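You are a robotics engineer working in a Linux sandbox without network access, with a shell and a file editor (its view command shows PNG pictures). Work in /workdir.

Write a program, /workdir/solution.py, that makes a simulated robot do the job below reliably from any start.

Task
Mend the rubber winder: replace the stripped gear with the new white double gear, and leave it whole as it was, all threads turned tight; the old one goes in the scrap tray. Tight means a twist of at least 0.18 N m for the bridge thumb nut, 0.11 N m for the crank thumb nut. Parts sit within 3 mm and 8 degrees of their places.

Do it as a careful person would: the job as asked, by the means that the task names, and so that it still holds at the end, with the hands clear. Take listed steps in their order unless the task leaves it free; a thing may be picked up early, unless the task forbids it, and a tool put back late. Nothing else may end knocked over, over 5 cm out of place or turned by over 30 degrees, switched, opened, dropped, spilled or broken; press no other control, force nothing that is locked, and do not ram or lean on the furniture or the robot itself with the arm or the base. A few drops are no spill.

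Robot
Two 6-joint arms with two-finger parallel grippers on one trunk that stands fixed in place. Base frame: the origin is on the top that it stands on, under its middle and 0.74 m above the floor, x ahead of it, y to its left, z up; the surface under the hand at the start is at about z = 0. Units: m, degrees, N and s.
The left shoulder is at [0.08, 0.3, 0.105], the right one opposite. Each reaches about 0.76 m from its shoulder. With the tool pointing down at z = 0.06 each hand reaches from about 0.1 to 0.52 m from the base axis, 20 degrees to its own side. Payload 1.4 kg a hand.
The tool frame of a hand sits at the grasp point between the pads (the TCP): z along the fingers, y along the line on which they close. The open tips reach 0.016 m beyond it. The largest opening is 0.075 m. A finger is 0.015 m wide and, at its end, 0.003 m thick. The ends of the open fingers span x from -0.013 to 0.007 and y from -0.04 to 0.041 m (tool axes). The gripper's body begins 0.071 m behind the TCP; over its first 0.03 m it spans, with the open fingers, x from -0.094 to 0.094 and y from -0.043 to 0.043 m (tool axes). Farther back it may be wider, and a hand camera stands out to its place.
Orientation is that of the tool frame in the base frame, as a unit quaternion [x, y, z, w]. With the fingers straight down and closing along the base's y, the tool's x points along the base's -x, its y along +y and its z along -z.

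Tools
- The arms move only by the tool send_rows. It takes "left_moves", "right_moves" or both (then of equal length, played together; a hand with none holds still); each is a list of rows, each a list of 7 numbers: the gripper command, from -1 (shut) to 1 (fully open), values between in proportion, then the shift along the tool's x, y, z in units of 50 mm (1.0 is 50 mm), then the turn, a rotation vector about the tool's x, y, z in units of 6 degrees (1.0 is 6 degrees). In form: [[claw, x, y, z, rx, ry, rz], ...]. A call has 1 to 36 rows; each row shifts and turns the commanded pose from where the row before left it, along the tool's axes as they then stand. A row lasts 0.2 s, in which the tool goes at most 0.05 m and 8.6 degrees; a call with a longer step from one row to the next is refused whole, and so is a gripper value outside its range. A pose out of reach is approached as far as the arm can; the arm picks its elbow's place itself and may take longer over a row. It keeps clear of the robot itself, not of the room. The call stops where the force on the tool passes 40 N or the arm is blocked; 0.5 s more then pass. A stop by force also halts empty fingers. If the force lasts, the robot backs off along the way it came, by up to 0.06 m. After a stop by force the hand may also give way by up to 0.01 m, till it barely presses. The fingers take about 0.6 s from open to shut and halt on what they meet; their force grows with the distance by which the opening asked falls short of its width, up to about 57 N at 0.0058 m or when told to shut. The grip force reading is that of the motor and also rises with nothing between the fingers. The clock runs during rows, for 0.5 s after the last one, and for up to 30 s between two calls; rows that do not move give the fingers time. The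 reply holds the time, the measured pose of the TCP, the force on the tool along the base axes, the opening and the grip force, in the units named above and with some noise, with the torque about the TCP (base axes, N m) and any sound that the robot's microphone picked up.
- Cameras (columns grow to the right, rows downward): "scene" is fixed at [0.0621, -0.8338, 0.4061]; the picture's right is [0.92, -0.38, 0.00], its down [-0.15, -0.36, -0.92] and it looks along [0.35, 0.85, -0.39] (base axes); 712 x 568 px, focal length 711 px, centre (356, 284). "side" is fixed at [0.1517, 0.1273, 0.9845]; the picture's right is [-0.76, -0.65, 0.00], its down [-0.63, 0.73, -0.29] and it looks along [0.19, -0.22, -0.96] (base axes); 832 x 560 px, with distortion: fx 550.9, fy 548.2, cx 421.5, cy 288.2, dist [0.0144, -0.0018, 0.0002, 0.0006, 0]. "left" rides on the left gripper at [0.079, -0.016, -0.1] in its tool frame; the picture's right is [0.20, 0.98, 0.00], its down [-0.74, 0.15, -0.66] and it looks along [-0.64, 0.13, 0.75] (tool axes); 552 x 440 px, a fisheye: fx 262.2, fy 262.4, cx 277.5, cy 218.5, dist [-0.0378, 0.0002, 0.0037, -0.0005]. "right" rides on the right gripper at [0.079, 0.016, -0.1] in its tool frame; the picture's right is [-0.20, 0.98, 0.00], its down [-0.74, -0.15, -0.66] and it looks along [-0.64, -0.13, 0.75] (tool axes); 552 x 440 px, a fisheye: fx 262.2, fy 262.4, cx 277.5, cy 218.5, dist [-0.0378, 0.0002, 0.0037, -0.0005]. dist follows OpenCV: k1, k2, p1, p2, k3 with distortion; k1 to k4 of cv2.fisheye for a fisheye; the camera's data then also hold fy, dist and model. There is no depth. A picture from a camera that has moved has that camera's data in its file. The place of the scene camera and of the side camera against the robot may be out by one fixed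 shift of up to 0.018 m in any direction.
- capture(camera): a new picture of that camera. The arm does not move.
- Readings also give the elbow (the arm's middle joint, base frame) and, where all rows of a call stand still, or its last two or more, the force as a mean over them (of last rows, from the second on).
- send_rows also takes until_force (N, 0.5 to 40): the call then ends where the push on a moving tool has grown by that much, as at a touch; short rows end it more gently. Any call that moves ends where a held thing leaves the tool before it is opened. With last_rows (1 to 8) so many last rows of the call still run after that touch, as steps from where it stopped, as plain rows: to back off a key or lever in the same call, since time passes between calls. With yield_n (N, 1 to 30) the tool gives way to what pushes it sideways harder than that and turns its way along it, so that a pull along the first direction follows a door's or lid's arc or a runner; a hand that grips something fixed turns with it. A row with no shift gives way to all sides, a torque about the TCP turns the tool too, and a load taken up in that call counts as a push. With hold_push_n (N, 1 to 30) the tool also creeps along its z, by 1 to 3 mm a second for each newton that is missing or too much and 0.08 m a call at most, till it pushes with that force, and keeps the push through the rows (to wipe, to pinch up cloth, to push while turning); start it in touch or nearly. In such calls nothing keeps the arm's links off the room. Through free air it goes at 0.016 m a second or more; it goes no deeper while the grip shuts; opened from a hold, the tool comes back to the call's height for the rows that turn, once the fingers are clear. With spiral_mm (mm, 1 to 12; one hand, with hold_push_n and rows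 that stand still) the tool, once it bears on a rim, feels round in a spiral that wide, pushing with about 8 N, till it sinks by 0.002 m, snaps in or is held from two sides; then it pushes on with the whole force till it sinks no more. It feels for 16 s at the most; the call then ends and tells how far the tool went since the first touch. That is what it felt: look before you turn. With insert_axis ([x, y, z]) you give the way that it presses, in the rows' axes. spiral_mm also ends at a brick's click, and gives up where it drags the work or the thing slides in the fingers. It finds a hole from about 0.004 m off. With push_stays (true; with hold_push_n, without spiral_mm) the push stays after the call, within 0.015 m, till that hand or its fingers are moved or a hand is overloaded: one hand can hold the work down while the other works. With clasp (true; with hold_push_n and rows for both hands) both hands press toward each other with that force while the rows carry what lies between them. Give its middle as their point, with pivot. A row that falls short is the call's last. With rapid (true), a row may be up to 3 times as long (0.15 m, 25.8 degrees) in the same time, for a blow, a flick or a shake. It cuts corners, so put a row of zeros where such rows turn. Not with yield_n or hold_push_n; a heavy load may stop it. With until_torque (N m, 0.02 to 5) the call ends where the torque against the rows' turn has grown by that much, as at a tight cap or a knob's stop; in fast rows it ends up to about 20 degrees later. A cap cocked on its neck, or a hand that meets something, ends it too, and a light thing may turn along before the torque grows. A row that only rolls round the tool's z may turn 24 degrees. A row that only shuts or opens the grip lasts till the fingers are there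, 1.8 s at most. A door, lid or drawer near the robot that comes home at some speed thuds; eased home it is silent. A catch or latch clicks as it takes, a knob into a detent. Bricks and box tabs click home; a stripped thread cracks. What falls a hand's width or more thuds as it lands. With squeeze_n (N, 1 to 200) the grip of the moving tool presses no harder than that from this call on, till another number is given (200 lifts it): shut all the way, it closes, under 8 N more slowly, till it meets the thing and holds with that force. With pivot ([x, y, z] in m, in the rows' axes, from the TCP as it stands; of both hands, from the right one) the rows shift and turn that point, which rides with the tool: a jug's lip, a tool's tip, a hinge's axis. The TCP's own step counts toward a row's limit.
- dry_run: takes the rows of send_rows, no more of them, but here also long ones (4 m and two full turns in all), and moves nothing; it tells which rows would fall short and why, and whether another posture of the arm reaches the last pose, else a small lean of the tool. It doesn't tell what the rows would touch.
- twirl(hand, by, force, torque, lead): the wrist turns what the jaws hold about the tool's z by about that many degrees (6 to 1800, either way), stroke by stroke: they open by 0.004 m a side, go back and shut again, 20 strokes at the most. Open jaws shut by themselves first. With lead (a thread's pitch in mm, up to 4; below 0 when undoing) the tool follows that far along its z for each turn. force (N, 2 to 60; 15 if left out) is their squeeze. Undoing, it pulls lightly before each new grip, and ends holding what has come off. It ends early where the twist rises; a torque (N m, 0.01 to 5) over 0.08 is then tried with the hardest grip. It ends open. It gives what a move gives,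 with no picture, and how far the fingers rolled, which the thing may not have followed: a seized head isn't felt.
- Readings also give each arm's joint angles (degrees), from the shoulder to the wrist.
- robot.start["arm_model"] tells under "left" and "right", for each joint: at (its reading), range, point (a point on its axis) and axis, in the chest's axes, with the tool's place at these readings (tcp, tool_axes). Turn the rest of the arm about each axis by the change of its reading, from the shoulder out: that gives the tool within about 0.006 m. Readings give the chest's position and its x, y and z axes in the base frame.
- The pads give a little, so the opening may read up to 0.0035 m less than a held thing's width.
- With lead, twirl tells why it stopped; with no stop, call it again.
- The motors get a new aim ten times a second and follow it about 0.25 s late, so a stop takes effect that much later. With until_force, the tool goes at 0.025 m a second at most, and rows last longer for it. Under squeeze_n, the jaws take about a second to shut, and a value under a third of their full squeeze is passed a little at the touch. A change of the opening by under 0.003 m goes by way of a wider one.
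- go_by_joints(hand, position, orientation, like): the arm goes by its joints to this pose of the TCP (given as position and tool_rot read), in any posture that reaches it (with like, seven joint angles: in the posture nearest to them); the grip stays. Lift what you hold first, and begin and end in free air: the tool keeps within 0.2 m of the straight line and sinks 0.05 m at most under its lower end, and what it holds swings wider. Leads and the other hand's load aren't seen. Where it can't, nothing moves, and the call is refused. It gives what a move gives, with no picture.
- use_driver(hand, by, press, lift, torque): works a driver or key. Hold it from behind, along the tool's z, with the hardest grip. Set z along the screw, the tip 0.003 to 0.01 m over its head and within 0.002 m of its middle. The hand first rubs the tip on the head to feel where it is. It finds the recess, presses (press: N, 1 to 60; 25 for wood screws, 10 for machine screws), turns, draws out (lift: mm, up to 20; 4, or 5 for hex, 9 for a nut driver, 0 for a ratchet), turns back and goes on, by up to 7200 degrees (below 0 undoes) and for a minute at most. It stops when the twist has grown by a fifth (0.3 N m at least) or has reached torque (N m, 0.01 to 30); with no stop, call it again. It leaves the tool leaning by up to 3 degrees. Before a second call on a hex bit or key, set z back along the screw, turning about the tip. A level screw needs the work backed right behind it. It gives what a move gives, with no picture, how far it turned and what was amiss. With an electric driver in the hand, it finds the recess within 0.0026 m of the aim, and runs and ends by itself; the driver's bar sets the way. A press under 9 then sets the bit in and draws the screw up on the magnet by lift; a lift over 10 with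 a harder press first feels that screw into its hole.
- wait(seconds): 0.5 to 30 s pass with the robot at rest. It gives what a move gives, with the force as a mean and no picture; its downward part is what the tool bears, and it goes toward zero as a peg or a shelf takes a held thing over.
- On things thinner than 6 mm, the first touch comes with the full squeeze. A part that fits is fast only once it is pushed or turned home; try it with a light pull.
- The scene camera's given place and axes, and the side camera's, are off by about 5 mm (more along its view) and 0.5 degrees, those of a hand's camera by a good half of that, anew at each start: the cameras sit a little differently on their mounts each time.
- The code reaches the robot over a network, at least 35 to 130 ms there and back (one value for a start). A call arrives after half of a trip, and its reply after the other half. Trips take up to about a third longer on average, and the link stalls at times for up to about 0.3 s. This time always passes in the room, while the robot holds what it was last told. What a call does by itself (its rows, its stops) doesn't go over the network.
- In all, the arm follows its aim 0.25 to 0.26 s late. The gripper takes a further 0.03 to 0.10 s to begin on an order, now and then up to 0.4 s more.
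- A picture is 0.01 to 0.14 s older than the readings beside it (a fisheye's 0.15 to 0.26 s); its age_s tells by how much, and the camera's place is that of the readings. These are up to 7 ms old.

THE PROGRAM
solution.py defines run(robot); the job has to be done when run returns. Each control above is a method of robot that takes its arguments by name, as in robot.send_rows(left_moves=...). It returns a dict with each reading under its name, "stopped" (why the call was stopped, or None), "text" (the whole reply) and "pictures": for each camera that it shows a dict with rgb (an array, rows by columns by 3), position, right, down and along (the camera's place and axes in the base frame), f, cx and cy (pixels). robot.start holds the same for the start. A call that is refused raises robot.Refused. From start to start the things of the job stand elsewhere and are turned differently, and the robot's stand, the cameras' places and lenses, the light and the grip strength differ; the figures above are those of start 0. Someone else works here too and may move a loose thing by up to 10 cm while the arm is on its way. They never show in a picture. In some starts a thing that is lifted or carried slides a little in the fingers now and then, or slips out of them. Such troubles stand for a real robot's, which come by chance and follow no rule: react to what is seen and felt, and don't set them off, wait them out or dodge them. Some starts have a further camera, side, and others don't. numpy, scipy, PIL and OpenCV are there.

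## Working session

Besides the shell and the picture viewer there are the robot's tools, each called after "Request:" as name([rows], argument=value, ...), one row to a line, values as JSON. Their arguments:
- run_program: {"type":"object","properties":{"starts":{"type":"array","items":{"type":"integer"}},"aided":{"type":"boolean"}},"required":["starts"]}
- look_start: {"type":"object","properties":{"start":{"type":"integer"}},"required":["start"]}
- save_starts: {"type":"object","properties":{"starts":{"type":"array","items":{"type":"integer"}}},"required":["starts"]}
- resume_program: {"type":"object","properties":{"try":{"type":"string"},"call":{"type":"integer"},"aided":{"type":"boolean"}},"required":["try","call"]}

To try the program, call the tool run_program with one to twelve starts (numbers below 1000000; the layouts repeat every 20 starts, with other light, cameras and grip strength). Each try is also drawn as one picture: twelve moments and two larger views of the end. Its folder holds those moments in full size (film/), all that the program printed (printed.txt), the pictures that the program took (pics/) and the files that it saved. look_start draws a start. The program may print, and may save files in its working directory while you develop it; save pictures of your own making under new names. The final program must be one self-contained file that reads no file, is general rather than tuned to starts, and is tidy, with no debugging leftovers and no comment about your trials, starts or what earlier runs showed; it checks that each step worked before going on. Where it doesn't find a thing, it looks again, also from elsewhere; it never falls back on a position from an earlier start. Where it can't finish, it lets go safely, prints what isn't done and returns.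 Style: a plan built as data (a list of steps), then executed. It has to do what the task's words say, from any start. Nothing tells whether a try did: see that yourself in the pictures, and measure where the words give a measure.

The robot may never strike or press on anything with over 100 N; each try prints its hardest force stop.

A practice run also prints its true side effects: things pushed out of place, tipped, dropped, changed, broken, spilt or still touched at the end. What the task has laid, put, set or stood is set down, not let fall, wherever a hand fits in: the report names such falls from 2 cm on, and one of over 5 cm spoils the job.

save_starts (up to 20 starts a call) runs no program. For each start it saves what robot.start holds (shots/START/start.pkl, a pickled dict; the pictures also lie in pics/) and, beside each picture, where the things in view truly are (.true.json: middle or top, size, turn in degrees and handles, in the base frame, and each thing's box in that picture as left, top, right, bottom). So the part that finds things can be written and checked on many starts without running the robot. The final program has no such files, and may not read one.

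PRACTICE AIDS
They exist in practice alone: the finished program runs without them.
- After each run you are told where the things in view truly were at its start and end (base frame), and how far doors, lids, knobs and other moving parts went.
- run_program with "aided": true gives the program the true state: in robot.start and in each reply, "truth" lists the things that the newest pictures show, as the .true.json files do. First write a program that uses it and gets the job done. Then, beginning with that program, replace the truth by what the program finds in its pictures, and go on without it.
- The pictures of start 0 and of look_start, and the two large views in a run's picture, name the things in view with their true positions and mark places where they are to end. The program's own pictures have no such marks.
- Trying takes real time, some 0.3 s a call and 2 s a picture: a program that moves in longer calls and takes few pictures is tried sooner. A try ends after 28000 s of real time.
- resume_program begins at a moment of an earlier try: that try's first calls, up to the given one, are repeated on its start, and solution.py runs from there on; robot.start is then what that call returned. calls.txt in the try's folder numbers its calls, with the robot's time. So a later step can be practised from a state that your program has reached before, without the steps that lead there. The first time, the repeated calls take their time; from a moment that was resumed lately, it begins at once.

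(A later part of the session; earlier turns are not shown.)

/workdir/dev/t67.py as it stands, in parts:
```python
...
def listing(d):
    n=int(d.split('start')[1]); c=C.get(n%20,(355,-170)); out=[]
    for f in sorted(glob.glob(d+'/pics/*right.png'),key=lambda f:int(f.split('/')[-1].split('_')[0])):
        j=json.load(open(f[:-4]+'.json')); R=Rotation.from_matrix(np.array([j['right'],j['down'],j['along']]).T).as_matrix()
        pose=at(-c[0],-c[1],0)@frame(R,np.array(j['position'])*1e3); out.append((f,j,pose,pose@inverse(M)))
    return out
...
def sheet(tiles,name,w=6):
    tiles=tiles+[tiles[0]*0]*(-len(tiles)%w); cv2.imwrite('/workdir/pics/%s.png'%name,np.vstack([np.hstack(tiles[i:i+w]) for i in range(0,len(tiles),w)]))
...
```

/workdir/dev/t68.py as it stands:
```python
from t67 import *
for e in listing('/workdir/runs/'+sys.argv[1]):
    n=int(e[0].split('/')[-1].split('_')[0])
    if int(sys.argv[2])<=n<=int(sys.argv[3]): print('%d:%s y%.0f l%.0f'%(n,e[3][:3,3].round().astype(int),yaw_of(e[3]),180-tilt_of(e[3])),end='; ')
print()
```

Request:
run_program(starts=[260,261,262,264,266,269,270,271,272,275,276,277], aided=false)

```text
start 260: the program ran to its end; ended at 1785 s after 783 calls; force stops 0; side effects: none; picture: runs/032_start260/film.png
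truly, at the start (base frame, m): pinion middle [0.355, -0.12, 0.068], turned -90.0 degrees; white double gear middle [0.273, -0.405, 0.019], turned 171.0 degrees; drive gear middle [0.355, -0.2, 0.082], turned -90.0 degrees; gear bridge middle [0.355, -0.171, 0.086], turned -90.0 degrees; crank middle [0.355, -0.174, 0.115], turned -90.0 degrees; bridge thumb nut middle [0.355, -0.094, 0.096], turned -90.0 degrees; bridge thumb nut middle [0.355, -0.248, 0.096], turned -90.0 degrees; crank thumb nut middle [0.355, -0.2, 0.123], turned -90.0 degrees; stripped gear middle [0.355, -0.16, 0.063], turned -90.0 degrees; scrap tray top [0.325, 0.16, 0.013], turned -90.0 degrees; winder frame middle [0.355, -0.17, 0.071], turned -90.0 degrees; winder board middle [0.395, -0.17, 0.014], turned -90.0 degrees; scrap tray middle [0.325, 0.16, 0.022], turned -90.0 degrees; winder leaflet middle [0.685, -0.17, 0.133], turned -90.0 degrees; ring weight middle [0.335, -0.71, 0.01], turned -90.0 degrees
truly, at the end (base frame, m): pinion middle [0.355, -0.12, 0.068], turned -96.0 degrees; white double gear middle [0.355, -0.16, 0.063], turned -86.0 degrees; drive gear middle [0.355, -0.2, 0.082], turned -91.0 degrees; gear bridge middle [0.355, -0.171, 0.086], turned -90.0 degrees; crank middle [0.356, -0.174, 0.115], turned -91.0 degrees; bridge thumb nut middle [0.355, -0.094, 0.096], turned -55.0 degrees; bridge thumb nut middle [0.355, -0.248, 0.096], turned 30.0 degrees; crank thumb nut middle [0.355, -0.2, 0.123], turned 47.0 degrees; stripped gear middle [0.328, 0.161, 0.023], turned -116.0 degrees; scrap tray top [0.325, 0.16, 0.013], turned -90.0 degrees; scrap tray middle [0.325, 0.16, 0.022], turned -90.0 degrees; winder frame middle [0.355, -0.17, 0.071], turned -90.0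 degrees; winder board middle [0.395, -0.17, 0.014], turned -90.0 degrees; ring weight middle [0.27, -0.71, 0.01], turned -90.0 degrees; ring weight middle [0.335, -0.71, 0.01], turned -90.0 degrees; bare wing panel middle [0.139, -0.695, 0.014], turned 90.0 degrees
Trouble: the spacer does not sit in its place.
Trouble: the right nut has slipped out.
Trouble: the right arm halted: stopped in row 15 (right hand): the held thing left the tool; the commanded pose is now the measured one.
The winder is mended, and the stripped gear is in the scrap tray.

start 261: the program ran to its end; ended at 1381 s after 657 calls; force stops 0; side effects: none; picture: runs/032_start261/film.png
truly, at the start (base frame, m): pinion middle [0.355, -0.02, 0.068], turned -90.0 degrees; white double gear middle [0.328, -0.324, 0.019], turned -54.0 degrees; drive gear middle [0.355, -0.1, 0.082], turned -90.0 degrees; gear bridge middle [0.355, -0.071, 0.086], turned -90.0 degrees; crank middle [0.355, -0.074, 0.115], turned -90.0 degrees; bridge thumb nut middle [0.355, 0.006, 0.096], turned -90.0 degrees; bridge thumb nut middle [0.355, -0.148, 0.096], turned -90.0 degrees; crank thumb nut middle [0.355, -0.1, 0.123], turned -90.0 degrees; stripped gear middle [0.355, -0.06, 0.063], turned -90.0 degrees; scrap tray top [0.325, 0.26, 0.013], turned -90.0 degrees; scrap tray middle [0.325, 0.26, 0.022], turned -90.0 degrees; winder frame middle [0.355, -0.07, 0.071], turned -90.0 degrees; winder board middle [0.395, -0.07, 0.014], turned -90.0 degrees; ring weight middle [0.335, -0.61, 0.01], turned -90.0 degrees; ring weight middle [0.27, -0.61, 0.01], turned -90.0 degrees; winder leaflet middle [0.685, -0.07, 0.133], turned -90.0 degrees
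truly, at the end (base frame, m): pinion middle [0.355, -0.02, 0.068], turned -90.0 degrees; white double gear middle [0.355, -0.059, 0.063], turned 18.0 degrees; drive gear middle [0.355, -0.1, 0.082], turned -90.0 degrees; gear bridge middle [0.355, -0.07, 0.086], turned -90.0 degrees; crank middle [0.355, -0.074, 0.115], turned -90.0 degrees; bridge thumb nut middle [0.355, 0.006, 0.096], turned 3.0 degrees; bridge thumb nut middle [0.355, -0.148, 0.096], turned 63.0 degrees; crank thumb nut middle [0.355, -0.1, 0.123], turned -33.0 degrees; stripped gear middle [0.324, 0.26, 0.023], turned -26.0 degrees; scrap tray top [0.325, 0.26, 0.013], turned -90.0 degrees; scrap tray middle [0.325, 0.26, 0.022], turned -90.0 degrees; ring weight middle [0.27, -0.61, 0.01], turned -90.0 degrees; ring weight middle [0.335, -0.61, 0.01], turned -90.0 degrees; bare wing panel middle [0.139, -0.595, 0.014], turned 90.0 degrees; ring weight middle [0.27, -0.675, 0.01], turned -90.0 degrees; ring weight middle [0.335, -0.675, 0.01], turned -90.0 degrees
Trouble: the right arm halted: stopped in row 4 (right hand): the held thing left the tool; the commanded pose is now the measured one.
The winder is mended, and the stripped gear is in the scrap tray.

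start 262: the program ran to its end; ended at 1427 s after 689 calls; force stops 0; side effects: none; picture: runs/032_start262/film.png
truly, at the start (base frame, m): pinion middle [0.305, -0.12, 0.068], turned -90.0 degrees; white double gear middle [0.303, -0.381, 0.019], turned -56.0 degrees; drive gear middle [0.305, -0.2, 0.082], turned -90.0 degrees; gear bridge middle [0.305, -0.171, 0.086], turned -90.0 degrees; crank middle [0.305, -0.174, 0.115], turned -90.0 degrees; bridge thumb nut middle [0.305, -0.094, 0.096], turned -90.0 degrees; bridge thumb nut middle [0.305, -0.248, 0.096], turned -90.0 degrees; crank thumb nut middle [0.305, -0.2, 0.123], turned -90.0 degrees; stripped gear middle [0.305, -0.16, 0.063], turned -90.0 degrees; scrap tray top [0.275, 0.16, 0.013], turned -90.0 degrees; winder board middle [0.345, -0.17, 0.014], turned -90.0 degrees; winder frame middle [0.305, -0.17, 0.071], turned -90.0 degrees; scrap tray middle [0.275, 0.16, 0.022], turned -90.0 degrees; winder leaflet middle [0.635, -0.17, 0.133], turned -90.0 degrees; ring weight middle [0.285, -0.71, 0.01], turned -90.0 degrees
truly, at the end (base frame, m): pinion middle [0.305, -0.12, 0.068], turned -90.0 degrees; white double gear middle [0.305, -0.16, 0.063], turned 18.0 degrees; drive gear middle [0.305, -0.2, 0.082], turned -89.0 degrees; gear bridge middle [0.305, -0.172, 0.086], turned -90.0 degrees; crank middle [0.305, -0.174, 0.115], turned -89.0 degrees; bridge thumb nut middle [0.305, -0.094, 0.096], turned -36.0 degrees; bridge thumb nut middle [0.305, -0.248, 0.096], turned 108.0 degrees; crank thumb nut middle [0.305, -0.2, 0.123], turned 32.0 degrees; stripped gear middle [0.274, 0.159, 0.023], turned -51.0 degrees; scrap tray top [0.275, 0.16, 0.013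], turned -90.0 degrees; winder frame middle [0.305, -0.17, 0.071], turned -90.0 degrees; scrap tray middle [0.275, 0.16, 0.022], turned -90.0 degrees; winder board middle [0.345, -0.17, 0.014], turned -90.0 degrees; ring weight middle [0.285, -0.71, 0.01], turned -90.0 degrees; ring weight middle [0.22, -0.71, 0.01], turned -90.0 degrees; bare wing panel middle [0.089, -0.695, 0.014], turned 90.0 degrees
The winder is mended, and the stripped gear is in the scrap tray.

start 264: the program ran to its end; ended at 1413 s after 671 calls; force stops 0; side effects: none; picture: runs/032_start264/film.png
truly, at the start (base frame, m): pinion middle [0.305, -0.12, 0.068], turned -90.0 degrees; white double gear middle [0.197, -0.257, 0.019], turned 137.0 degrees; drive gear middle [0.305, -0.2, 0.082], turned -90.0 degrees; gear bridge middle [0.305, -0.171, 0.086], turned -90.0 degrees; crank middle [0.305, -0.174, 0.115], turned -90.0 degrees; bridge thumb nut middle [0.305, -0.094, 0.096], turned -90.0 degrees; bridge thumb nut middle [0.305, -0.248, 0.096], turned -90.0 degrees; crank thumb nut middle [0.305, -0.2, 0.123], turned -90.0 degrees; stripped gear middle [0.305, -0.16, 0.063], turned -90.0 degrees; scrap tray top [0.275, 0.16, 0.013], turned -90.0 degrees; winder board middle [0.345, -0.17, 0.014], turned -90.0 degrees; winder frame middle [0.305, -0.17, 0.071], turned -90.0 degrees; scrap tray middle [0.275, 0.16, 0.022], turned -90.0 degrees; winder leaflet middle [0.635, -0.17, 0.133], turned -90.0 degrees; ring weight middle [0.285, -0.71, 0.01], turned -90.0 degrees
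truly, at the end (base frame, m): pinion middle [0.304, -0.12, 0.068], turned -90.0 degrees; white double gear middle [0.305, -0.16, 0.063], turned -126.0 degrees; drive gear middle [0.304, -0.2, 0.082], turned -91.0 degrees; gear bridge middle [0.304, -0.171, 0.086], turned -90.0 degrees; crank middle [0.305, -0.174, 0.115], turned -91.0 degrees; bridge thumb nut middle [0.305, -0.094, 0.096], turned 0.0 degrees; bridge thumb nut middle [0.304, -0.248, 0.096], turned 68.0 degrees; crank thumb nut middle [0.304, -0.2, 0.123], turned 48.0 degrees; stripped gear middle [0.273, 0.159, 0.023], turned -51.0 degrees; scrap tray top [0.275, 0.16, 0.013], turned -90.0 degrees; winder frame middle [0.305, -0.17, 0.071], turned -90.0 degrees; scrap tray middle [0.275, 0.16, 0.022], turned -90.0 degrees; winder board middle [0.345, -0.17, 0.014], turned -90.0 degrees; ring weight middle [0.285, -0.71, 0.01], turned -90.0 degrees; ring weight middle [0.22, -0.71, 0.01], turned -90.0 degrees; winder leaflet middle [0.635, -0.17, 0.133], turned -90.0 degrees
The winder is mended, and the stripped gear is in the scrap tray.

start 266: the program ran to its end; ended at 1419 s after 689 calls; force stops 0; side effects: none; picture: runs/032_start266/film.png
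truly, at the start (base frame, m): pinion middle [0.355, -0.12, 0.068], turned -90.0 degrees; white double gear middle [0.232, -0.269, 0.019], turned 118.0 degrees; drive gear middle [0.355, -0.2, 0.082], turned -90.0 degrees; gear bridge middle [0.355, -0.171, 0.086], turned -90.0 degrees; crank middle [0.355, -0.174, 0.115], turned -90.0 degrees; bridge thumb nut middle [0.355, -0.094, 0.096], turned -90.0 degrees; bridge thumb nut middle [0.355, -0.248, 0.096], turned -90.0 degrees; crank thumb nut middle [0.355, -0.2, 0.123], turned -90.0 degrees; stripped gear middle [0.355, -0.16, 0.063], turned -90.0 degrees; scrap tray top [0.325, 0.16, 0.013], turned -90.0 degrees; winder frame middle [0.355, -0.17, 0.071], turned -90.0 degrees; winder board middle [0.395, -0.17, 0.014], turned -90.0 degrees; scrap tray middle [0.325, 0.16, 0.022], turned -90.0 degrees; winder leaflet middle [0.685, -0.17, 0.133], turned -90.0 degrees; glider wing board middle [0.36, -0.075, -0.093], turned -90.0 degrees; ring weight middle [0.335, -0.71, 0.01], turned -90.0 degrees
truly, at the end (base frame, m): pinion middle [0.355, -0.12, 0.068], turned -90.0 degrees; white double gear middle [0.355, -0.16, 0.063], turned -162.0 degrees; drive gear middle [0.355, -0.2, 0.082], turned -91.0 degrees; gear bridge middle [0.355, -0.171, 0.086], turned -90.0 degrees; crank middle [0.355, -0.174, 0.115], turned -91.0 degrees; bridge thumb nut middle [0.355, -0.094, 0.096], turned -50.0 degrees; bridge thumb nut middle [0.355, -0.248, 0.096], turned 70.0 degrees; crank thumb nut middle [0.355, -0.2, 0.123], turned -28.0 degrees; stripped gear middle [0.324, 0.16, 0.023], turned -117.0 degrees; scrap tray top [0.325, 0.16, 0.013], turned -90.0 degrees; winder frame middle [0.355, -0.17, 0.071],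 turned -90.0 degrees; scrap tray middle [0.325, 0.16, 0.022], turned -90.0 degrees; winder board middle [0.395, -0.17, 0.014], turned -90.0 degrees; ring weight middle [0.335, -0.71, 0.01], turned -90.0 degrees; ring weight middle [0.27, -0.71, 0.01], turned -90.0 degrees; bare wing panel middle [0.139, -0.695, 0.014], turned 90.0 degrees
The winder is mended, and the stripped gear is in the scrap tray.

start 269: the program ran to its end; ended at 1603 s after 771 calls; force stops 0; side effects: none; picture: runs/032_start269/film.png
truly, at the start (base frame, m): pinion middle [0.355, -0.17, 0.068], turned -90.0 degrees; white double gear middle [0.326, -0.377, 0.019], turned 69.0 degrees; drive gear middle [0.355, -0.25, 0.082], turned -90.0 degrees; gear bridge middle [0.355, -0.221, 0.086], turned -90.0 degrees; crank middle [0.355, -0.224, 0.115], turned -90.0 degrees; bridge thumb nut middle [0.355, -0.144, 0.096], turned -90.0 degrees; bridge thumb nut middle [0.355, -0.298, 0.096], turned -90.0 degrees; crank thumb nut middle [0.355, -0.25, 0.123], turned -90.0 degrees; stripped gear middle [0.355, -0.21, 0.063], turned -90.0 degrees; scrap tray top [0.325, 0.11, 0.013], turned -90.0 degrees; winder frame middle [0.355, -0.22, 0.071], turned -90.0 degrees; winder board middle [0.395, -0.22, 0.014], turned -90.0 degrees; scrap tray middle [0.325, 0.11, 0.022], turned -90.0 degrees; winder leaflet middle [0.685, -0.22, 0.133], turned -90.0 degrees
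truly, at the end (base frame, m): pinion middle [0.355, -0.17, 0.068], turned -90.0 degrees; white double gear middle [0.355, -0.21, 0.063], turned 164.0 degrees; drive gear middle [0.355, -0.25, 0.082], turned -93.0 degrees; gear bridge middle [0.355, -0.221, 0.086], turned -90.0 degrees; crank middle [0.356, -0.224, 0.115], turned -93.0 degrees; bridge thumb nut middle [0.355, -0.144, 0.096], turned 58.0 degrees; bridge thumb nut middle [0.355, -0.298, 0.096], turned 32.0 degrees; crank thumb nut middle [0.355, -0.25, 0.123], turned 49.0 degrees; stripped gear middle [0.323, 0.112, 0.023], turned -90.0 degrees; scrap tray top [0.325, 0.11, 0.013], turned -90.0 degrees; winder frame middle [0.355, -0.22, 0.071], turned -90.0 degrees; winder board middle [0.395, -0.22, 0.014], turned -90.0 degrees; scrap tray middle [0.325, 0.11, 0.022], turned -90.0 degrees; ring weight middle [0.335, -0.76, 0.01], turned -90.0 degrees; ring weight middle [0.27, -0.76, 0.01], turned -90.0 degrees; winder leaflet middle [0.685, -0.22, 0.133], turned -90.0 degrees
Trouble: the crank has slipped out.
Trouble: the drive gear does not go onto its pin.
Trouble: the bridge does not go onto its pin.
Trouble: the bridge does not go onto its pin.
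The winder is mended, and the stripped gear is in the scrap tray.

start 270: the program ran to its end; ended at 1437 s after 675 calls; force stops 0; side effects: none; picture: runs/032_start270/film.png
truly, at the start (base frame, m): pinion middle [0.305, -0.12, 0.068], turned -90.0 degrees; white double gear middle [0.318, -0.362, 0.019], turned 99.0 degrees; drive gear middle [0.305, -0.2, 0.082], turned -90.0 degrees; gear bridge middle [0.305, -0.171, 0.086], turned -90.0 degrees; crank middle [0.305, -0.174, 0.115], turned -90.0 degrees; bridge thumb nut middle [0.305, -0.094, 0.096], turned -90.0 degrees; bridge thumb nut middle [0.305, -0.248, 0.096], turned -90.0 degrees; crank thumb nut middle [0.305, -0.2, 0.123], turned -90.0 degrees; stripped gear middle [0.305, -0.16, 0.063], turned -90.0 degrees; scrap tray top [0.275, 0.16, 0.013], turned -90.0 degrees; winder board middle [0.345, -0.17, 0.014], turned -90.0 degrees; winder frame middle [0.305, -0.17, 0.071], turned -90.0 degrees; scrap tray middle [0.275, 0.16, 0.022], turned -90.0 degrees; winder leaflet middle [0.635, -0.17, 0.133], turned -90.0 degrees; ring weight middle [0.285, -0.71, 0.01], turned -90.0 degrees
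truly, at the end (base frame, m): pinion middle [0.304, -0.12, 0.068], turned -90.0 degrees; white double gear middle [0.304, -0.16, 0.063], turned -162.0 degrees; drive gear middle [0.304, -0.2, 0.082], turned -89.0 degrees; gear bridge middle [0.304, -0.171, 0.086], turned -90.0 degrees; crank middle [0.303, -0.174, 0.115], turned -89.0 degrees; bridge thumb nut middle [0.305, -0.094, 0.096], turned 12.0 degrees; bridge thumb nut middle [0.304, -0.248, 0.096], turned 117.0 degrees; crank thumb nut middle [0.304, -0.2, 0.123], turned 48.0 degrees; stripped gear middle [0.274, 0.158, 0.023], turned -51.0 degrees; scrap tray top [0.275, 0.16, 0.013], turned -90.0 degrees; winder frame middle [0.304, -0.17, 0.071], turned -90.0 degrees; scrap tray middle [0.275, 0.16, 0.022], turned -90.0 degrees; winder board middle [0.345, -0.17, 0.014], turned -90.0 degrees; ring weight middle [0.285, -0.71, 0.01], turned -90.0 degrees; ring weight middle [0.22, -0.71, 0.01], turned -90.0 degrees; winder leaflet middle [0.635, -0.17, 0.133], turned -90.0 degrees
Trouble: the bridge does not go onto its pin.
The winder is mended, and the stripped gear is in the scrap tray.

start 271: the program ran to its end; ended at 1420 s after 675 calls; force stops 0; side effects: none; picture: runs/032_start271/film.png
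truly, at the start (base frame, m): pinion middle [0.355, -0.17, 0.068], turned -90.0 degrees; white double gear middle [0.324, -0.479, 0.019], turned -117.0 degrees; drive gear middle [0.355, -0.25, 0.082], turned -90.0 degrees; gear bridge middle [0.355, -0.221, 0.086], turned -90.0 degrees; crank middle [0.355, -0.224, 0.115], turned -90.0 degrees; bridge thumb nut middle [0.355, -0.144, 0.096], turned -90.0 degrees; bridge thumb nut middle [0.355, -0.298, 0.096], turned -90.0 degrees; crank thumb nut middle [0.355, -0.25, 0.123], turned -90.0 degrees; stripped gear middle [0.355, -0.21, 0.063], turned -90.0 degrees; scrap tray top [0.325, 0.11, 0.013], turned -90.0 degrees; winder frame middle [0.355, -0.22, 0.071], turned -90.0 degrees; winder board middle [0.395, -0.22, 0.014], turned -90.0 degrees; scrap tray middle [0.325, 0.11, 0.022], turned -90.0 degrees; winder leaflet middle [0.685, -0.22, 0.133], turned -90.0 degrees
truly, at the end (base frame, m): pinion middle [0.355, -0.17, 0.068], turned -90.0 degrees; white double gear middle [0.354, -0.21, 0.063], turned -18.0 degrees; drive gear middle [0.354, -0.25, 0.082], turned -91.0 degrees; gear bridge middle [0.354, -0.221, 0.086], turned -90.0 degrees; crank middle [0.354, -0.224, 0.115], turned -91.0 degrees; bridge thumb nut middle [0.355, -0.144, 0.096], turned 60.0 degrees; bridge thumb nut middle [0.354, -0.298, 0.096], turned 41.0 degrees; crank thumb nut middle [0.354, -0.25, 0.123], turned 43.0 degrees; stripped gear middle [0.324, 0.11, 0.023], turned -90.0 degrees; scrap tray top [0.325, 0.11, 0.013], turned -90.0 degrees; winder frame middle [0.355, -0.22, 0.071], turned -90.0 degrees; winder board middle [0.395, -0.22, 0.014], turned -90.0 degrees; scrap tray middle [0.325, 0.11, 0.022], turned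 -90.0 degrees; ring weight middle [0.335, -0.76, 0.01], turned -90.0 degrees; winder leaflet middle [0.685, -0.22, 0.133], turned -90.0 degrees; ring weight middle [0.27, -0.76, 0.01], turned -90.0 degrees
The winder is mended, and the stripped gear is in the scrap tray.

start 272: the program ran to its end; ended at 1417 s after 671 calls; force stops 0; side effects: none; picture: runs/032_start272/film.png
truly, at the start (base frame, m): pinion middle [0.355, -0.12, 0.068], turned -90.0 degrees; white double gear middle [0.237, -0.364, 0.019], turned 10.0 degrees; drive gear middle [0.355, -0.2, 0.082], turned -90.0 degrees; gear bridge middle [0.355, -0.171, 0.086], turned -90.0 degrees; crank middle [0.355, -0.174, 0.115], turned -90.0 degrees; bridge thumb nut middle [0.355, -0.094, 0.096], turned -90.0 degrees; bridge thumb nut middle [0.355, -0.248, 0.096], turned -90.0 degrees; crank thumb nut middle [0.355, -0.2, 0.123], turned -90.0 degrees; stripped gear middle [0.355, -0.16, 0.063], turned -90.0 degrees; scrap tray top [0.325, 0.16, 0.013], turned -90.0 degrees; winder frame middle [0.355, -0.17, 0.071], turned -90.0 degrees; winder board middle [0.395, -0.17, 0.014], turned -90.0 degrees; scrap tray middle [0.325, 0.16, 0.022], turned -90.0 degrees; winder leaflet middle [0.685, -0.17, 0.133], turned -90.0 degrees; ring weight middle [0.335, -0.71, 0.01], turned -90.0 degrees
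truly, at the end (base frame, m): pinion middle [0.355, -0.12, 0.068], turned -90.0 degrees; white double gear middle [0.355, -0.16, 0.063], turned 55.0 degrees; drive gear middle [0.355, -0.2, 0.082], turned -89.0 degrees; gear bridge middle [0.355, -0.171, 0.086], turned -90.0 degrees; crank middle [0.355, -0.174, 0.115], turned -89.0 degrees; bridge thumb nut middle [0.355, -0.094, 0.096], turned -22.0 degrees; bridge thumb nut middle [0.355, -0.248, 0.096], turned 90.0 degrees; crank thumb nut middle [0.355, -0.2, 0.123], turned 15.0 degrees; stripped gear middle [0.322, 0.159, 0.023], turned -117.0 degrees; scrap tray top [0.325, 0.16, 0.013], turned -90.0 degrees; winder frame middle [0.355, -0.17, 0.071], turned -90.0 degrees; scrap tray middle [0.325, 0.16, 0.022], turned -90.0 degrees; winder board middle [0.395, -0.17, 0.014], turned -90.0 degrees; ring weight middle [0.335, -0.71, 0.01], turned -90.0 degrees; ring weight middle [0.27, -0.71, 0.01], turned -90.0 degrees; bare wing panel middle [0.139, -0.695, 0.014], turned 90.0 degrees
Trouble: the drive gear is not where it was.
The winder is mended, and the stripped gear is in the scrap tray.

start 275: the program ran to its end; ended at 681 s after 310 calls; force stops 0; side effects: none; picture: runs/032_start275/film.png
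truly, at the start (base frame, m): pinion middle [0.305, -0.02, 0.068], turned -90.0 degrees; white double gear middle [0.307, -0.319, 0.019], turned -168.0 degrees; drive gear middle [0.305, -0.1, 0.082], turned -90.0 degrees; gear bridge middle [0.305, -0.071, 0.086], turned -90.0 degrees; crank middle [0.305, -0.074, 0.115], turned -90.0 degrees; bridge thumb nut middle [0.305, 0.006, 0.096], turned -90.0 degrees; bridge thumb nut middle [0.305, -0.148, 0.096], turned -90.0 degrees; crank thumb nut middle [0.305, -0.1, 0.123], turned -90.0 degrees; stripped gear middle [0.305, -0.06, 0.063], turned -90.0 degrees; scrap tray top [0.275, 0.26, 0.013], turned -90.0 degrees; scrap tray middle [0.275, 0.26, 0.022], turned -90.0 degrees; winder board middle [0.345, -0.07, 0.014], turned -90.0 degrees; winder frame middle [0.305, -0.07, 0.071], turned -90.0 degrees; winder leaflet middle [0.635, -0.07, 0.133], turned -90.0 degrees; ring weight middle [0.285, -0.61, 0.01], turned -90.0 degrees; ring weight middle [0.22, -0.61, 0.01], turned -90.0 degrees
truly, at the end (base frame, m): pinion middle [0.304, -0.02, 0.068], turned -90.0 degrees; white double gear middle [0.251, -0.356, 0.019], turned -161.0 degrees; drive gear middle [0.304, -0.1, 0.082], turned -91.0 degrees; gear bridge middle [0.304, -0.071, 0.087], turned -90.0 degrees; crank middle [0.275, 0.125, 0.035], turned -91.0 degrees; bridge thumb nut middle [0.332, -0.41, 0.016], turned -27.0 degrees; bridge thumb nut middle [0.243, -0.436, 0.016], turned 6.0 degrees; crank thumb nut middle [0.412, -0.173, 0.016], turned 17.0 degrees; stripped gear middle [0.304, -0.06, 0.063], turned -90.0 degrees; scrap tray top [0.275, 0.26, 0.013], turned -90.0 degrees; scrap tray middle [0.275, 0.26, 0.022], turned -90.0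 degrees; ring weight middle [0.285, -0.61, 0.01], turned -90.0 degrees; ring weight middle [0.22, -0.61, 0.01], turned -90.0 degrees; ring weight middle [0.285, -0.675, 0.01], turned -90.0 degrees; ring weight middle [0.22, -0.675, 0.01], turned -90.0 degrees; bare wing panel middle [0.089, -0.595, 0.014], turned 90.0 degrees
Trouble: something is in the way of the right nut.
Trouble: something is in the way of the right nut.
Trouble: something is in the way of the right nut.
Trouble: something is in the way of the right nut.
Trouble: something is in the way of the right nut.
Trouble: something is in the way of the right nut.
Trouble: something is in the way of the right nut.
Trouble: something is in the way of the right nut.
Trouble: something is in the way of the right nut.
Trouble: something is in the way of the right nut.
Not done: make trestle: right nut; park on trestles: bridge; park: spacer; park: drive gear; park: old gear; put on: new gear; put on: drive gear; put on: spacer; put on: bridge; put on: right nut; screw: right nut; put on: left nut; screw: left nut; put on: crank; put on: crank nut; screw: crank nut; bring over: old gear; scrap: old gear; stand clear: frame

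start 276: the program ran to its end; ended at 1459 s after 695 calls; force stops 0; side effects: none; picture: runs/032_start276/film.png
truly, at the start (base frame, m): pinion middle [0.355, -0.12, 0.068], turned -90.0 degrees; white double gear middle [0.27, -0.384, 0.019], turned 99.0 degrees; drive gear middle [0.355, -0.2, 0.082], turned -90.0 degrees; spacer collar middle [0.355, -0.16, 0.078], turned -90.0 degrees; gear bridge middle [0.355, -0.171, 0.086], turned -90.0 degrees; crank middle [0.355, -0.174, 0.115], turned -90.0 degrees; bridge thumb nut middle [0.355, -0.094, 0.096], turned -90.0 degrees; bridge thumb nut middle [0.355, -0.248, 0.096], turned -90.0 degrees; crank thumb nut middle [0.355, -0.2, 0.123], turned -90.0 degrees; stripped gear middle [0.355, -0.16, 0.063], turned -90.0 degrees; scrap tray top [0.325, 0.16, 0.013], turned -90.0 degrees; winder frame middle [0.355, -0.17, 0.071], turned -90.0 degrees; winder board middle [0.395, -0.17, 0.014], turned -90.0 degrees; scrap tray middle [0.325, 0.16, 0.022], turned -90.0 degrees; winder leaflet middle [0.685, -0.17, 0.133], turned -90.0 degrees; ring weight middle [0.335, -0.71, 0.01], turned -90.0 degrees
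truly, at the end (base frame, m): pinion middle [0.355, -0.12, 0.068], turned -90.0 degrees; white double gear middle [0.355, -0.16, 0.063], turned -162.0 degrees; drive gear middle [0.355, -0.2, 0.082], turned -89.0 degrees; spacer collar middle [0.355, -0.16, 0.078], turned -78.0 degrees; gear bridge middle [0.355, -0.171, 0.086], turned -90.0 degrees; crank middle [0.355, -0.174, 0.115], turned -89.0 degrees; bridge thumb nut middle [0.355, -0.094, 0.096], turned 8.0 degrees; bridge thumb nut middle [0.355, -0.248, 0.096], turned 78.0 degrees; crank thumb nut middle [0.355, -0.2, 0.123], turned 29.0 degrees; stripped gear middle [0.323, 0.16, 0.023], turned -118.0 degrees; scrap tray top [0.325, 0.16, 0.013], turned -90.0 degrees; winder frame middle [0.355, -0.17, 0.071], turned -90.0 degrees; scrap tray middle [0.325, 0.16, 0.022], turned -90.0 degrees; winder board middle [0.395, -0.17, 0.014], turned -90.0 degrees; ring weight middle [0.335, -0.71, 0.01], turned -90.0 degrees; ring weight middle [0.27, -0.71, 0.01], turned -90.0 degrees
Trouble: the right arm halted: stopped in row 17 (right hand): the held thing left the tool; the commanded pose is now the measured one.
The winder is mended, and the stripped gear is in the scrap tray.

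start 277: the program ran to its end; ended at 1359 s after 632 calls; force stops 0; side effects: none; picture: runs/032_start277/film.png
truly, at the start (base frame, m): pinion middle [0.305, -0.12, 0.068], turned -90.0 degrees; white double gear middle [0.319, -0.442, 0.019], turned 95.0 degrees; drive gear middle [0.305, -0.2, 0.082], turned -90.0 degrees; gear bridge middle [0.305, -0.171, 0.086], turned -90.0 degrees; crank middle [0.305, -0.174, 0.115], turned -90.0 degrees; bridge thumb nut middle [0.305, -0.094, 0.096], turned -90.0 degrees; bridge thumb nut middle [0.305, -0.248, 0.096], turned -90.0 degrees; crank thumb nut middle [0.305, -0.2, 0.123], turned -90.0 degrees; stripped gear middle [0.305, -0.16, 0.063], turned -90.0 degrees; scrap tray top [0.275, 0.16, 0.013], turned -90.0 degrees; winder board middle [0.345, -0.17, 0.014], turned -90.0 degrees; winder frame middle [0.305, -0.17, 0.071], turned -90.0 degrees; scrap tray middle [0.275, 0.16, 0.022], turned -90.0 degrees; winder leaflet middle [0.635, -0.17, 0.133], turned -90.0 degrees; ring weight middle [0.285, -0.71, 0.01], turned -90.0 degrees
truly, at the end (base frame, m): pinion middle [0.304, -0.12, 0.068], turned -90.0 degrees; white double gear middle [0.304, -0.16, 0.063], turned -161.0 degrees; drive gear middle [0.304, -0.2, 0.082], turned -91.0 degrees; gear bridge middle [0.304, -0.172, 0.086], turned -90.0 degrees; crank middle [0.305, -0.174, 0.115], turned -91.0 degrees; bridge thumb nut middle [0.304, -0.094, 0.096], turned 13.0 degrees; bridge thumb nut middle [0.304, -0.248, 0.096], turned 97.0 degrees; crank thumb nut middle [0.304, -0.2, 0.123], turned 46.0 degrees; stripped gear middle [0.276, 0.16, 0.023], turned -52.0 degrees; scrap tray top [0.275, 0.16, 0.013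], turned -90.0 degrees; winder frame middle [0.304, -0.17, 0.071], turned -90.0 degrees; winder board middle [0.345, -0.17, 0.014], turned -90.0 degrees; scrap tray middle [0.275, 0.16, 0.022], turned -90.0 degrees; ring weight middle [0.285, -0.71, 0.01], turned -90.0 degrees; ring weight middle [0.22, -0.71, 0.01], turned -90.0 degrees; winder leaflet middle [0.635, -0.17, 0.133], turned -90.0 degrees
The winder is mended, and the stripped gear is in the scrap tray.
```

```bash
cd /workdir/dev; python t68.py 032_start275 0 310; cat > t72.py <<'E'
from t67 import *
run=sys.argv[1]; L={int(e[0].split('/')[-1].split('_')[0]):e for e in listing('/workdir/runs/'+run)}
T=[]
for n in map(int,sys.argv[2:]):
    k=min(L,key=lambda m:abs(m-n)); im=cv2.imread(L[k][0]); cv2.putText(im,str(k),(5,25),0,0.9,(0,255,0),2); T.append(im)
sheet(T,'m4',3)
E
```

```text
0:[  93 -224  123] y-1 l1; 3:[ -52 -131  193] y-0 l8; 6:[ -62 -193   90] y10 l3; 8:[  16 -250   92] y-4 l3; 11:[  54 -165   91] y12 l3; 13:[ -55 -156  143] y-28 l2; 16:[ -58 -153  142] y72 l3; 18:[   0 -251  101] y55 l3; 21:[   1 -253   99] y-5 l3; 24:[   1 -255  100] y-65 l3; 28:[ -5 -23 154] y-64 l6; 33:[ -4 -19 138] y145 l4; 43:[ -3 -19 140] y146 l3; 53:[ -4 -19 143] y146 l4; 63:[ -4 -18 144] y146 l4; 71:[ -6 -22 156] y42 l7; 74:[ -5 -21 142] y42 l5; 77:[ -7 -23 158] y42 l4; 80:[109 -96  53] y21 l10; 84:[107 -97  48] y21 l6; 88:[ -5 -23 134] y91 l20; 90:[ -5 -22 135] y90 l21; 93:[ -4 -21 117] y90 l18; 95:[ -3 -21 167] y90 l18; 98:[-38 181  57] y90 l22; 100:[-39 181  57] y90 l22; 104:[-39 182  62] y90 l22; 107:[-39 181  45] y90 l20; 109:[-39 182  42] y90 l21; 112:[-39 182  60] y90 l21; 117:[ -7  87 132] y-52 l6; 121:[ -8  89 112] y157 l4; 130:[ -5  89 116] y158 l4; 139:[ -5  89 119] y158 l4; 147:[ -4  88 119] y158 l4; 153:[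 -6  87 130] y54 l6; 156:[ -5  89 115] y54 l4; 159:[ -2  92 133] y54 l5; 162:[  37 -346   56] y-22 l10; 167:[  30 -344   48] y-22 l4; 170:[ -2 -73 131] y-71 l7; 172:[ -2 -71 132] y-71 l7; 177:[ -3 -70 111] y33 l4; 185:[ -4 -70 113] y34 l3; 192:[ -5 -71 113] y34 l3; 200:[ -5 -71 114] y34 l3; 208:[ -5 -71 115] y34 l3; 216:[ -5 -71 117] y34 l3; 223:[ -6 -71 119] y34 l3; 231:[ -5 -71 119] y34 l3; 234:[ -6 -70 136] y-18 l7; 236:[ -4 -72 137] y-18 l7; 239:[ -3 -71 116] y-18 l3; 242:[ -5 -72 136] y-18 l3; 245:[ -57 -307   59] y-22 l13; 250:[ -60 -306   76] y-23 l8; 252:[ -57 -307   60] y-23 l5; 257:[ -71 -301   74] y-23 l19; 260:[ -76 -373   56] y-41 l5; 264:[ -84 -367   46] y-41 l15; 266:[ -81 -369   49] y-40 l8; 269:[ -79 -371   47] y-40 l8; 272:[ -84 -367   29] y-40 l3; 274:[ -84 -367   49] y-40 l3; 276:[ -57 -309   59] y-23 l13; 282:[ -59 -309   74] y-23 l10; 284:[ -60 -308   59] y-23 l12; 290:[ -58 -309   72] y-23 l9; 292:[ -58 -309   82] y-24 l9; 294:[ -57 -309   57] y-23 l8; 300:[ -60 -307   70] y-23 l14; 302:[ -60 -307   79] y-23 l15; 304:[ -58 -307   58] y-23 l4; 309:[ -60 -305   70] y-23 l19; 
```

View /workdir/runs/032_start275/film.png

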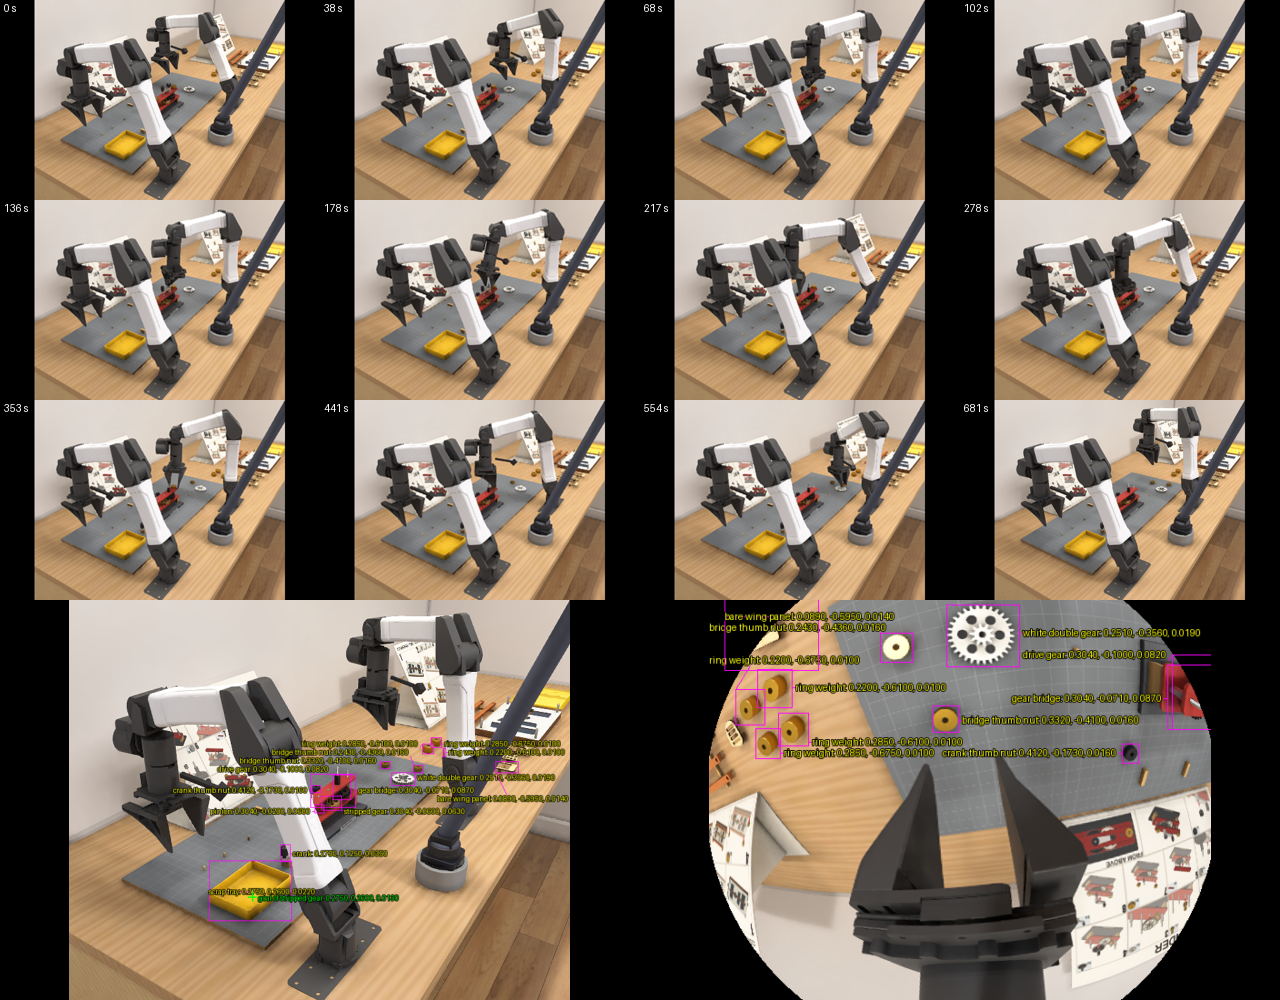

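```bash
cd /workdir/dev; python t72.py 032_start275 21 80 162 167 242 245; ls ../runs/032_start275/pics | wc -l; tail -5 ../runs/032_start275/calls.txt
```

```text
180
306 673.5 s send_rows
307 674.9 s send_rows
308 676.5 s send_rows
309 676.6 s capture
310 681.0 s send_rows
```

View /workdir/pics/m4.png

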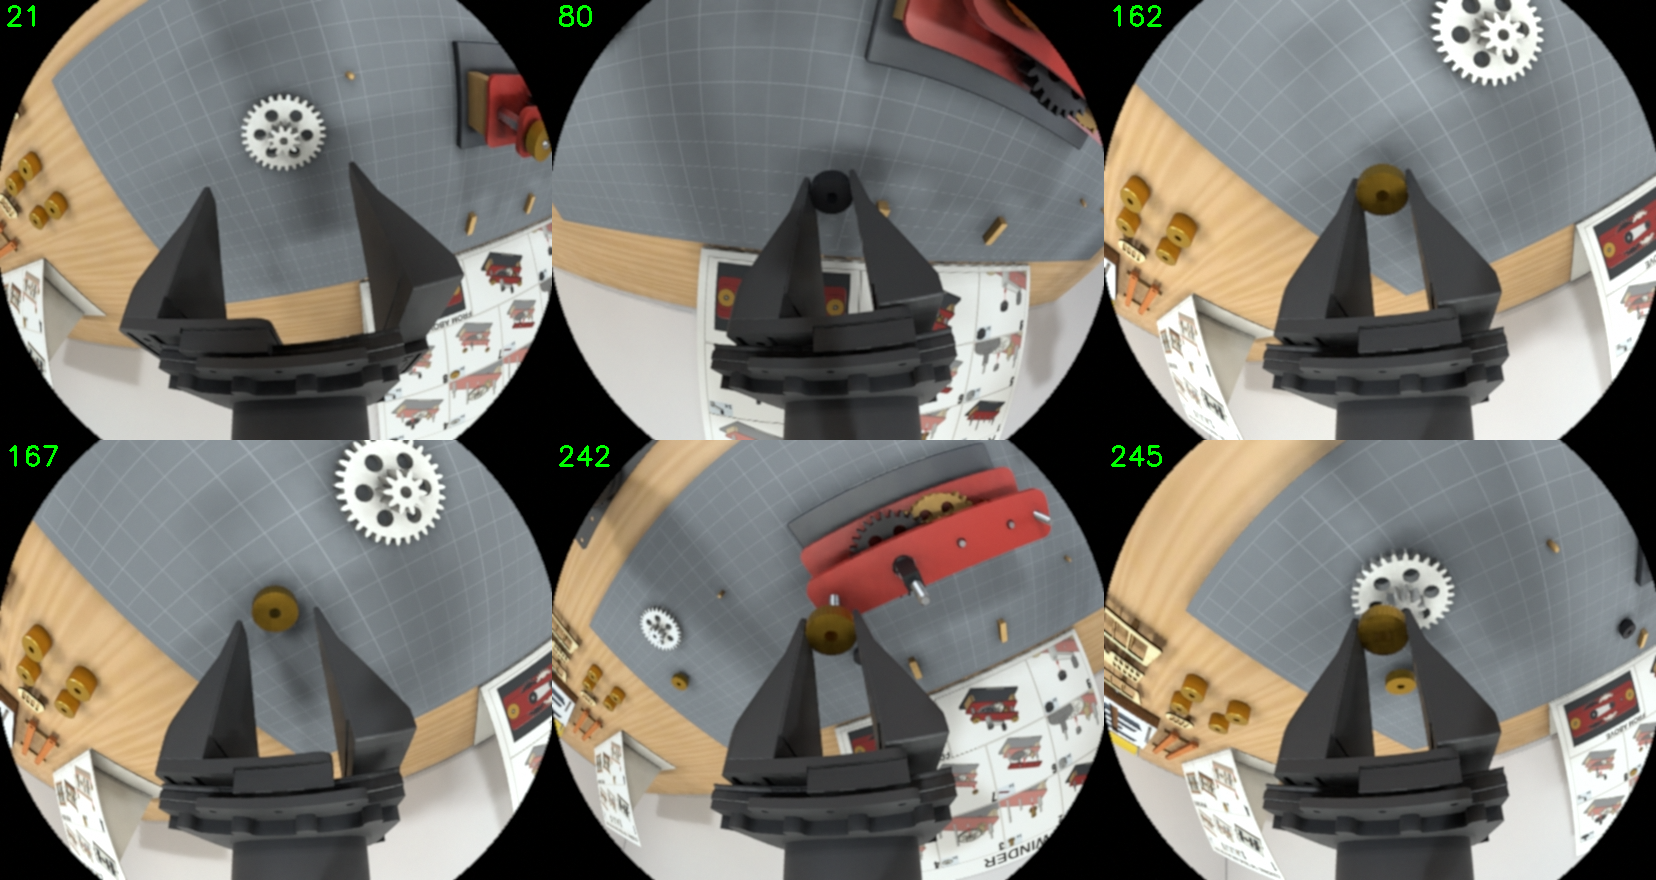

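```bash
cd /workdir/dev; cat mock.py
```

```text
"""logic smoke test: ideal arm, belief = truth"""
from harness import *
import core
from core import *
import json
class Refused(Exception): pass
class Mock:
    Refused=Refused
    def __init__(s,n):
        s.start=pickle.load(open('/workdir/shots/%d/start.pkl'%n,'rb')); s.r={k:v for k,v in s.start.items() if k!='pictures'}; s.t=0; s.n=0; s.job=None
        T=[]
        for f in glob.glob('/workdir/shots/%d/pics/*.true.json'%n):
            t=json.load(open(f)); T+=t if isinstance(t,list) else t['things']
        s.T={t['name']:t for t in T if t.get('centre')}; s.minclear={}
    def send_rows(s,left_moves=None,right_moves=None,**kw):
        side='left' if left_moves else 'right'; rows=left_moves or right_moves; h=getattr(s.job,side)
        assert len(rows)<=36
        P=h.reported; q=h.joints
        for r in rows:
            k=3 if kw.get('rapid') else 1
            assert np.linalg.norm(r[1:4])<=k and np.linalg.norm(r[4:])*6<=8.6*k,r
            P=P@frame(turn(np.radians(np.array(r[4:])*6)),np.array(r[1:4])*50); q=h.chain.solve(P,q)
            tool=h.base@P; ob=s.job.obstacles(*[p for p in s.job.lying() if np.linalg.norm(p.middle-h.base[:3,3]-P[:3,3])<max(30,p.shape.radius+12 if p.holds and tilt_of(p.pose)>10 else 0)])
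            for i,b in enumerate(h.gripper(tool,max(h.opening,(r[0]+1)*37.5))):
                d=(ob@b[:,:3].T+b[:,3]).max(1)
                if d.min()<1.0 and (STEP[0],s.n) not in s.minclear: s.minclear[STEP[0],s.n]=1; print('   NEAR',STEP[0],s.n,brief(tool),'body',i,ob[d.argmin()],'%.1f'%d.min())
        s.t+=0.2*len(rows)+0.65; s.n+=1
        j=np.zeros(7); j[Chain.JOINTS]=np.degrees(q)
        op=(rows[-1][0]+1)*37.5
        s.r.update({side+'_position':P[:3,3]/1e3,side+'_tool_rot':Rotation.from_matrix(P[:3,:3]).as_quat(),side+'_joint angles':j,side+'_opening':max(op,h.width-1.5)/1e3,side+'_wrist_torque':-0.4*P[:3,2],'stopped':None,'text':''})
        return dict(s.r)
    def go_by_joints(s,**k): return dict(s.r)
class V:
    placed=True
    def shows(s,p,b): return np.ones(len(p),bool)
def look(h):
    v=V(); v.pose=h.pose@h.mount; v.fingers=fingers(h.pose,h.opening); h.robot.n+=1; h.robot.t+=0.6
    if not h.fixes: h.fixes.append(0)
    return v
Hand.look=look; Hand.calibrate=lambda h:None
core.fit_mount=lambda v,m,o:(m,1)
Shape.fit=lambda s,sights,pose,*a:(pose,np.ones(len(sights)))
Job.match_on_pin=lambda j,v,p,pose,*a:raised(pose,-1)
Shape.coloured=lambda *a:1.0
def find_origin(job,h):
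    c=h.robot.T['winder frame']['centre']; h.base=job.left.base=at(-c[0]*1e3,-c[1]*1e3,0); h.fixes.append(0); h.go(tool_at(*h.pose[:2,3],190))
Job.find_origin=find_origin
Job.traces=lambda *a:None; Job.check_square=lambda *a:None
def sightings(job,part,looks):
    t=job.right.robot.T['white double gear']; return [(1,np.array(t['centre'])*1e3+job.right.base[:3,3])]
Job.sightings=sightings
def locate(job,sights,part,guess):
    t=job.right.robot.T['white double gear']; return at(*guess[:2],9,t['yaw']+90)
Job.locate=locate
gf=Job.grip_for
def grip_for(job,h,part):
    g,w=gf(job,h,part); t=part.pose@g
    if not part.is_usual(g) or abs(wrap(yaw_of(t)-h.bearing(part.middle)[0]))>20 and not part.on_winder: print('   grip',part.name,'rel yaw %.0f lean %.0f usual %s'%(wrap(yaw_of(t)-h.bearing(part.middle)[0]),180-tilt_of(t),part.is_usual(g)))
    return g,w
Job.grip_for=grip_for
def mk(n):
    r=Mock(n); job=r.job=Job(r)
    Hand.drag=np.zeros(6); Hand.SLUGGISH=np.zeros(6)
    return job
if __name__=='__main__':
  for n in map(int,sys.argv[1:]):
    job=mk(n); out=[]; t0=time.process_time()
    for step,name in PLAN:
        STEP[0]=step.__name__+' '+name
        if not job.attempt(step,job.parts[name],1): print(n,'FAILED',STEP[0]); break
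        if step.__name__ in('park','make_trestle','park_on_trestles','survey'): p=job.parts[name].pose; out.append('%s(%.0f,%.0f,y%.0f)'%(name,*p[:2,3],yaw_of(p)))
    print(n,job.right.foot[:2].round(),'t %.0f calls %d cpu %.0f'%(job.right.robot.t,job.right.robot.n,time.process_time()-t0),' '.join(out))
```

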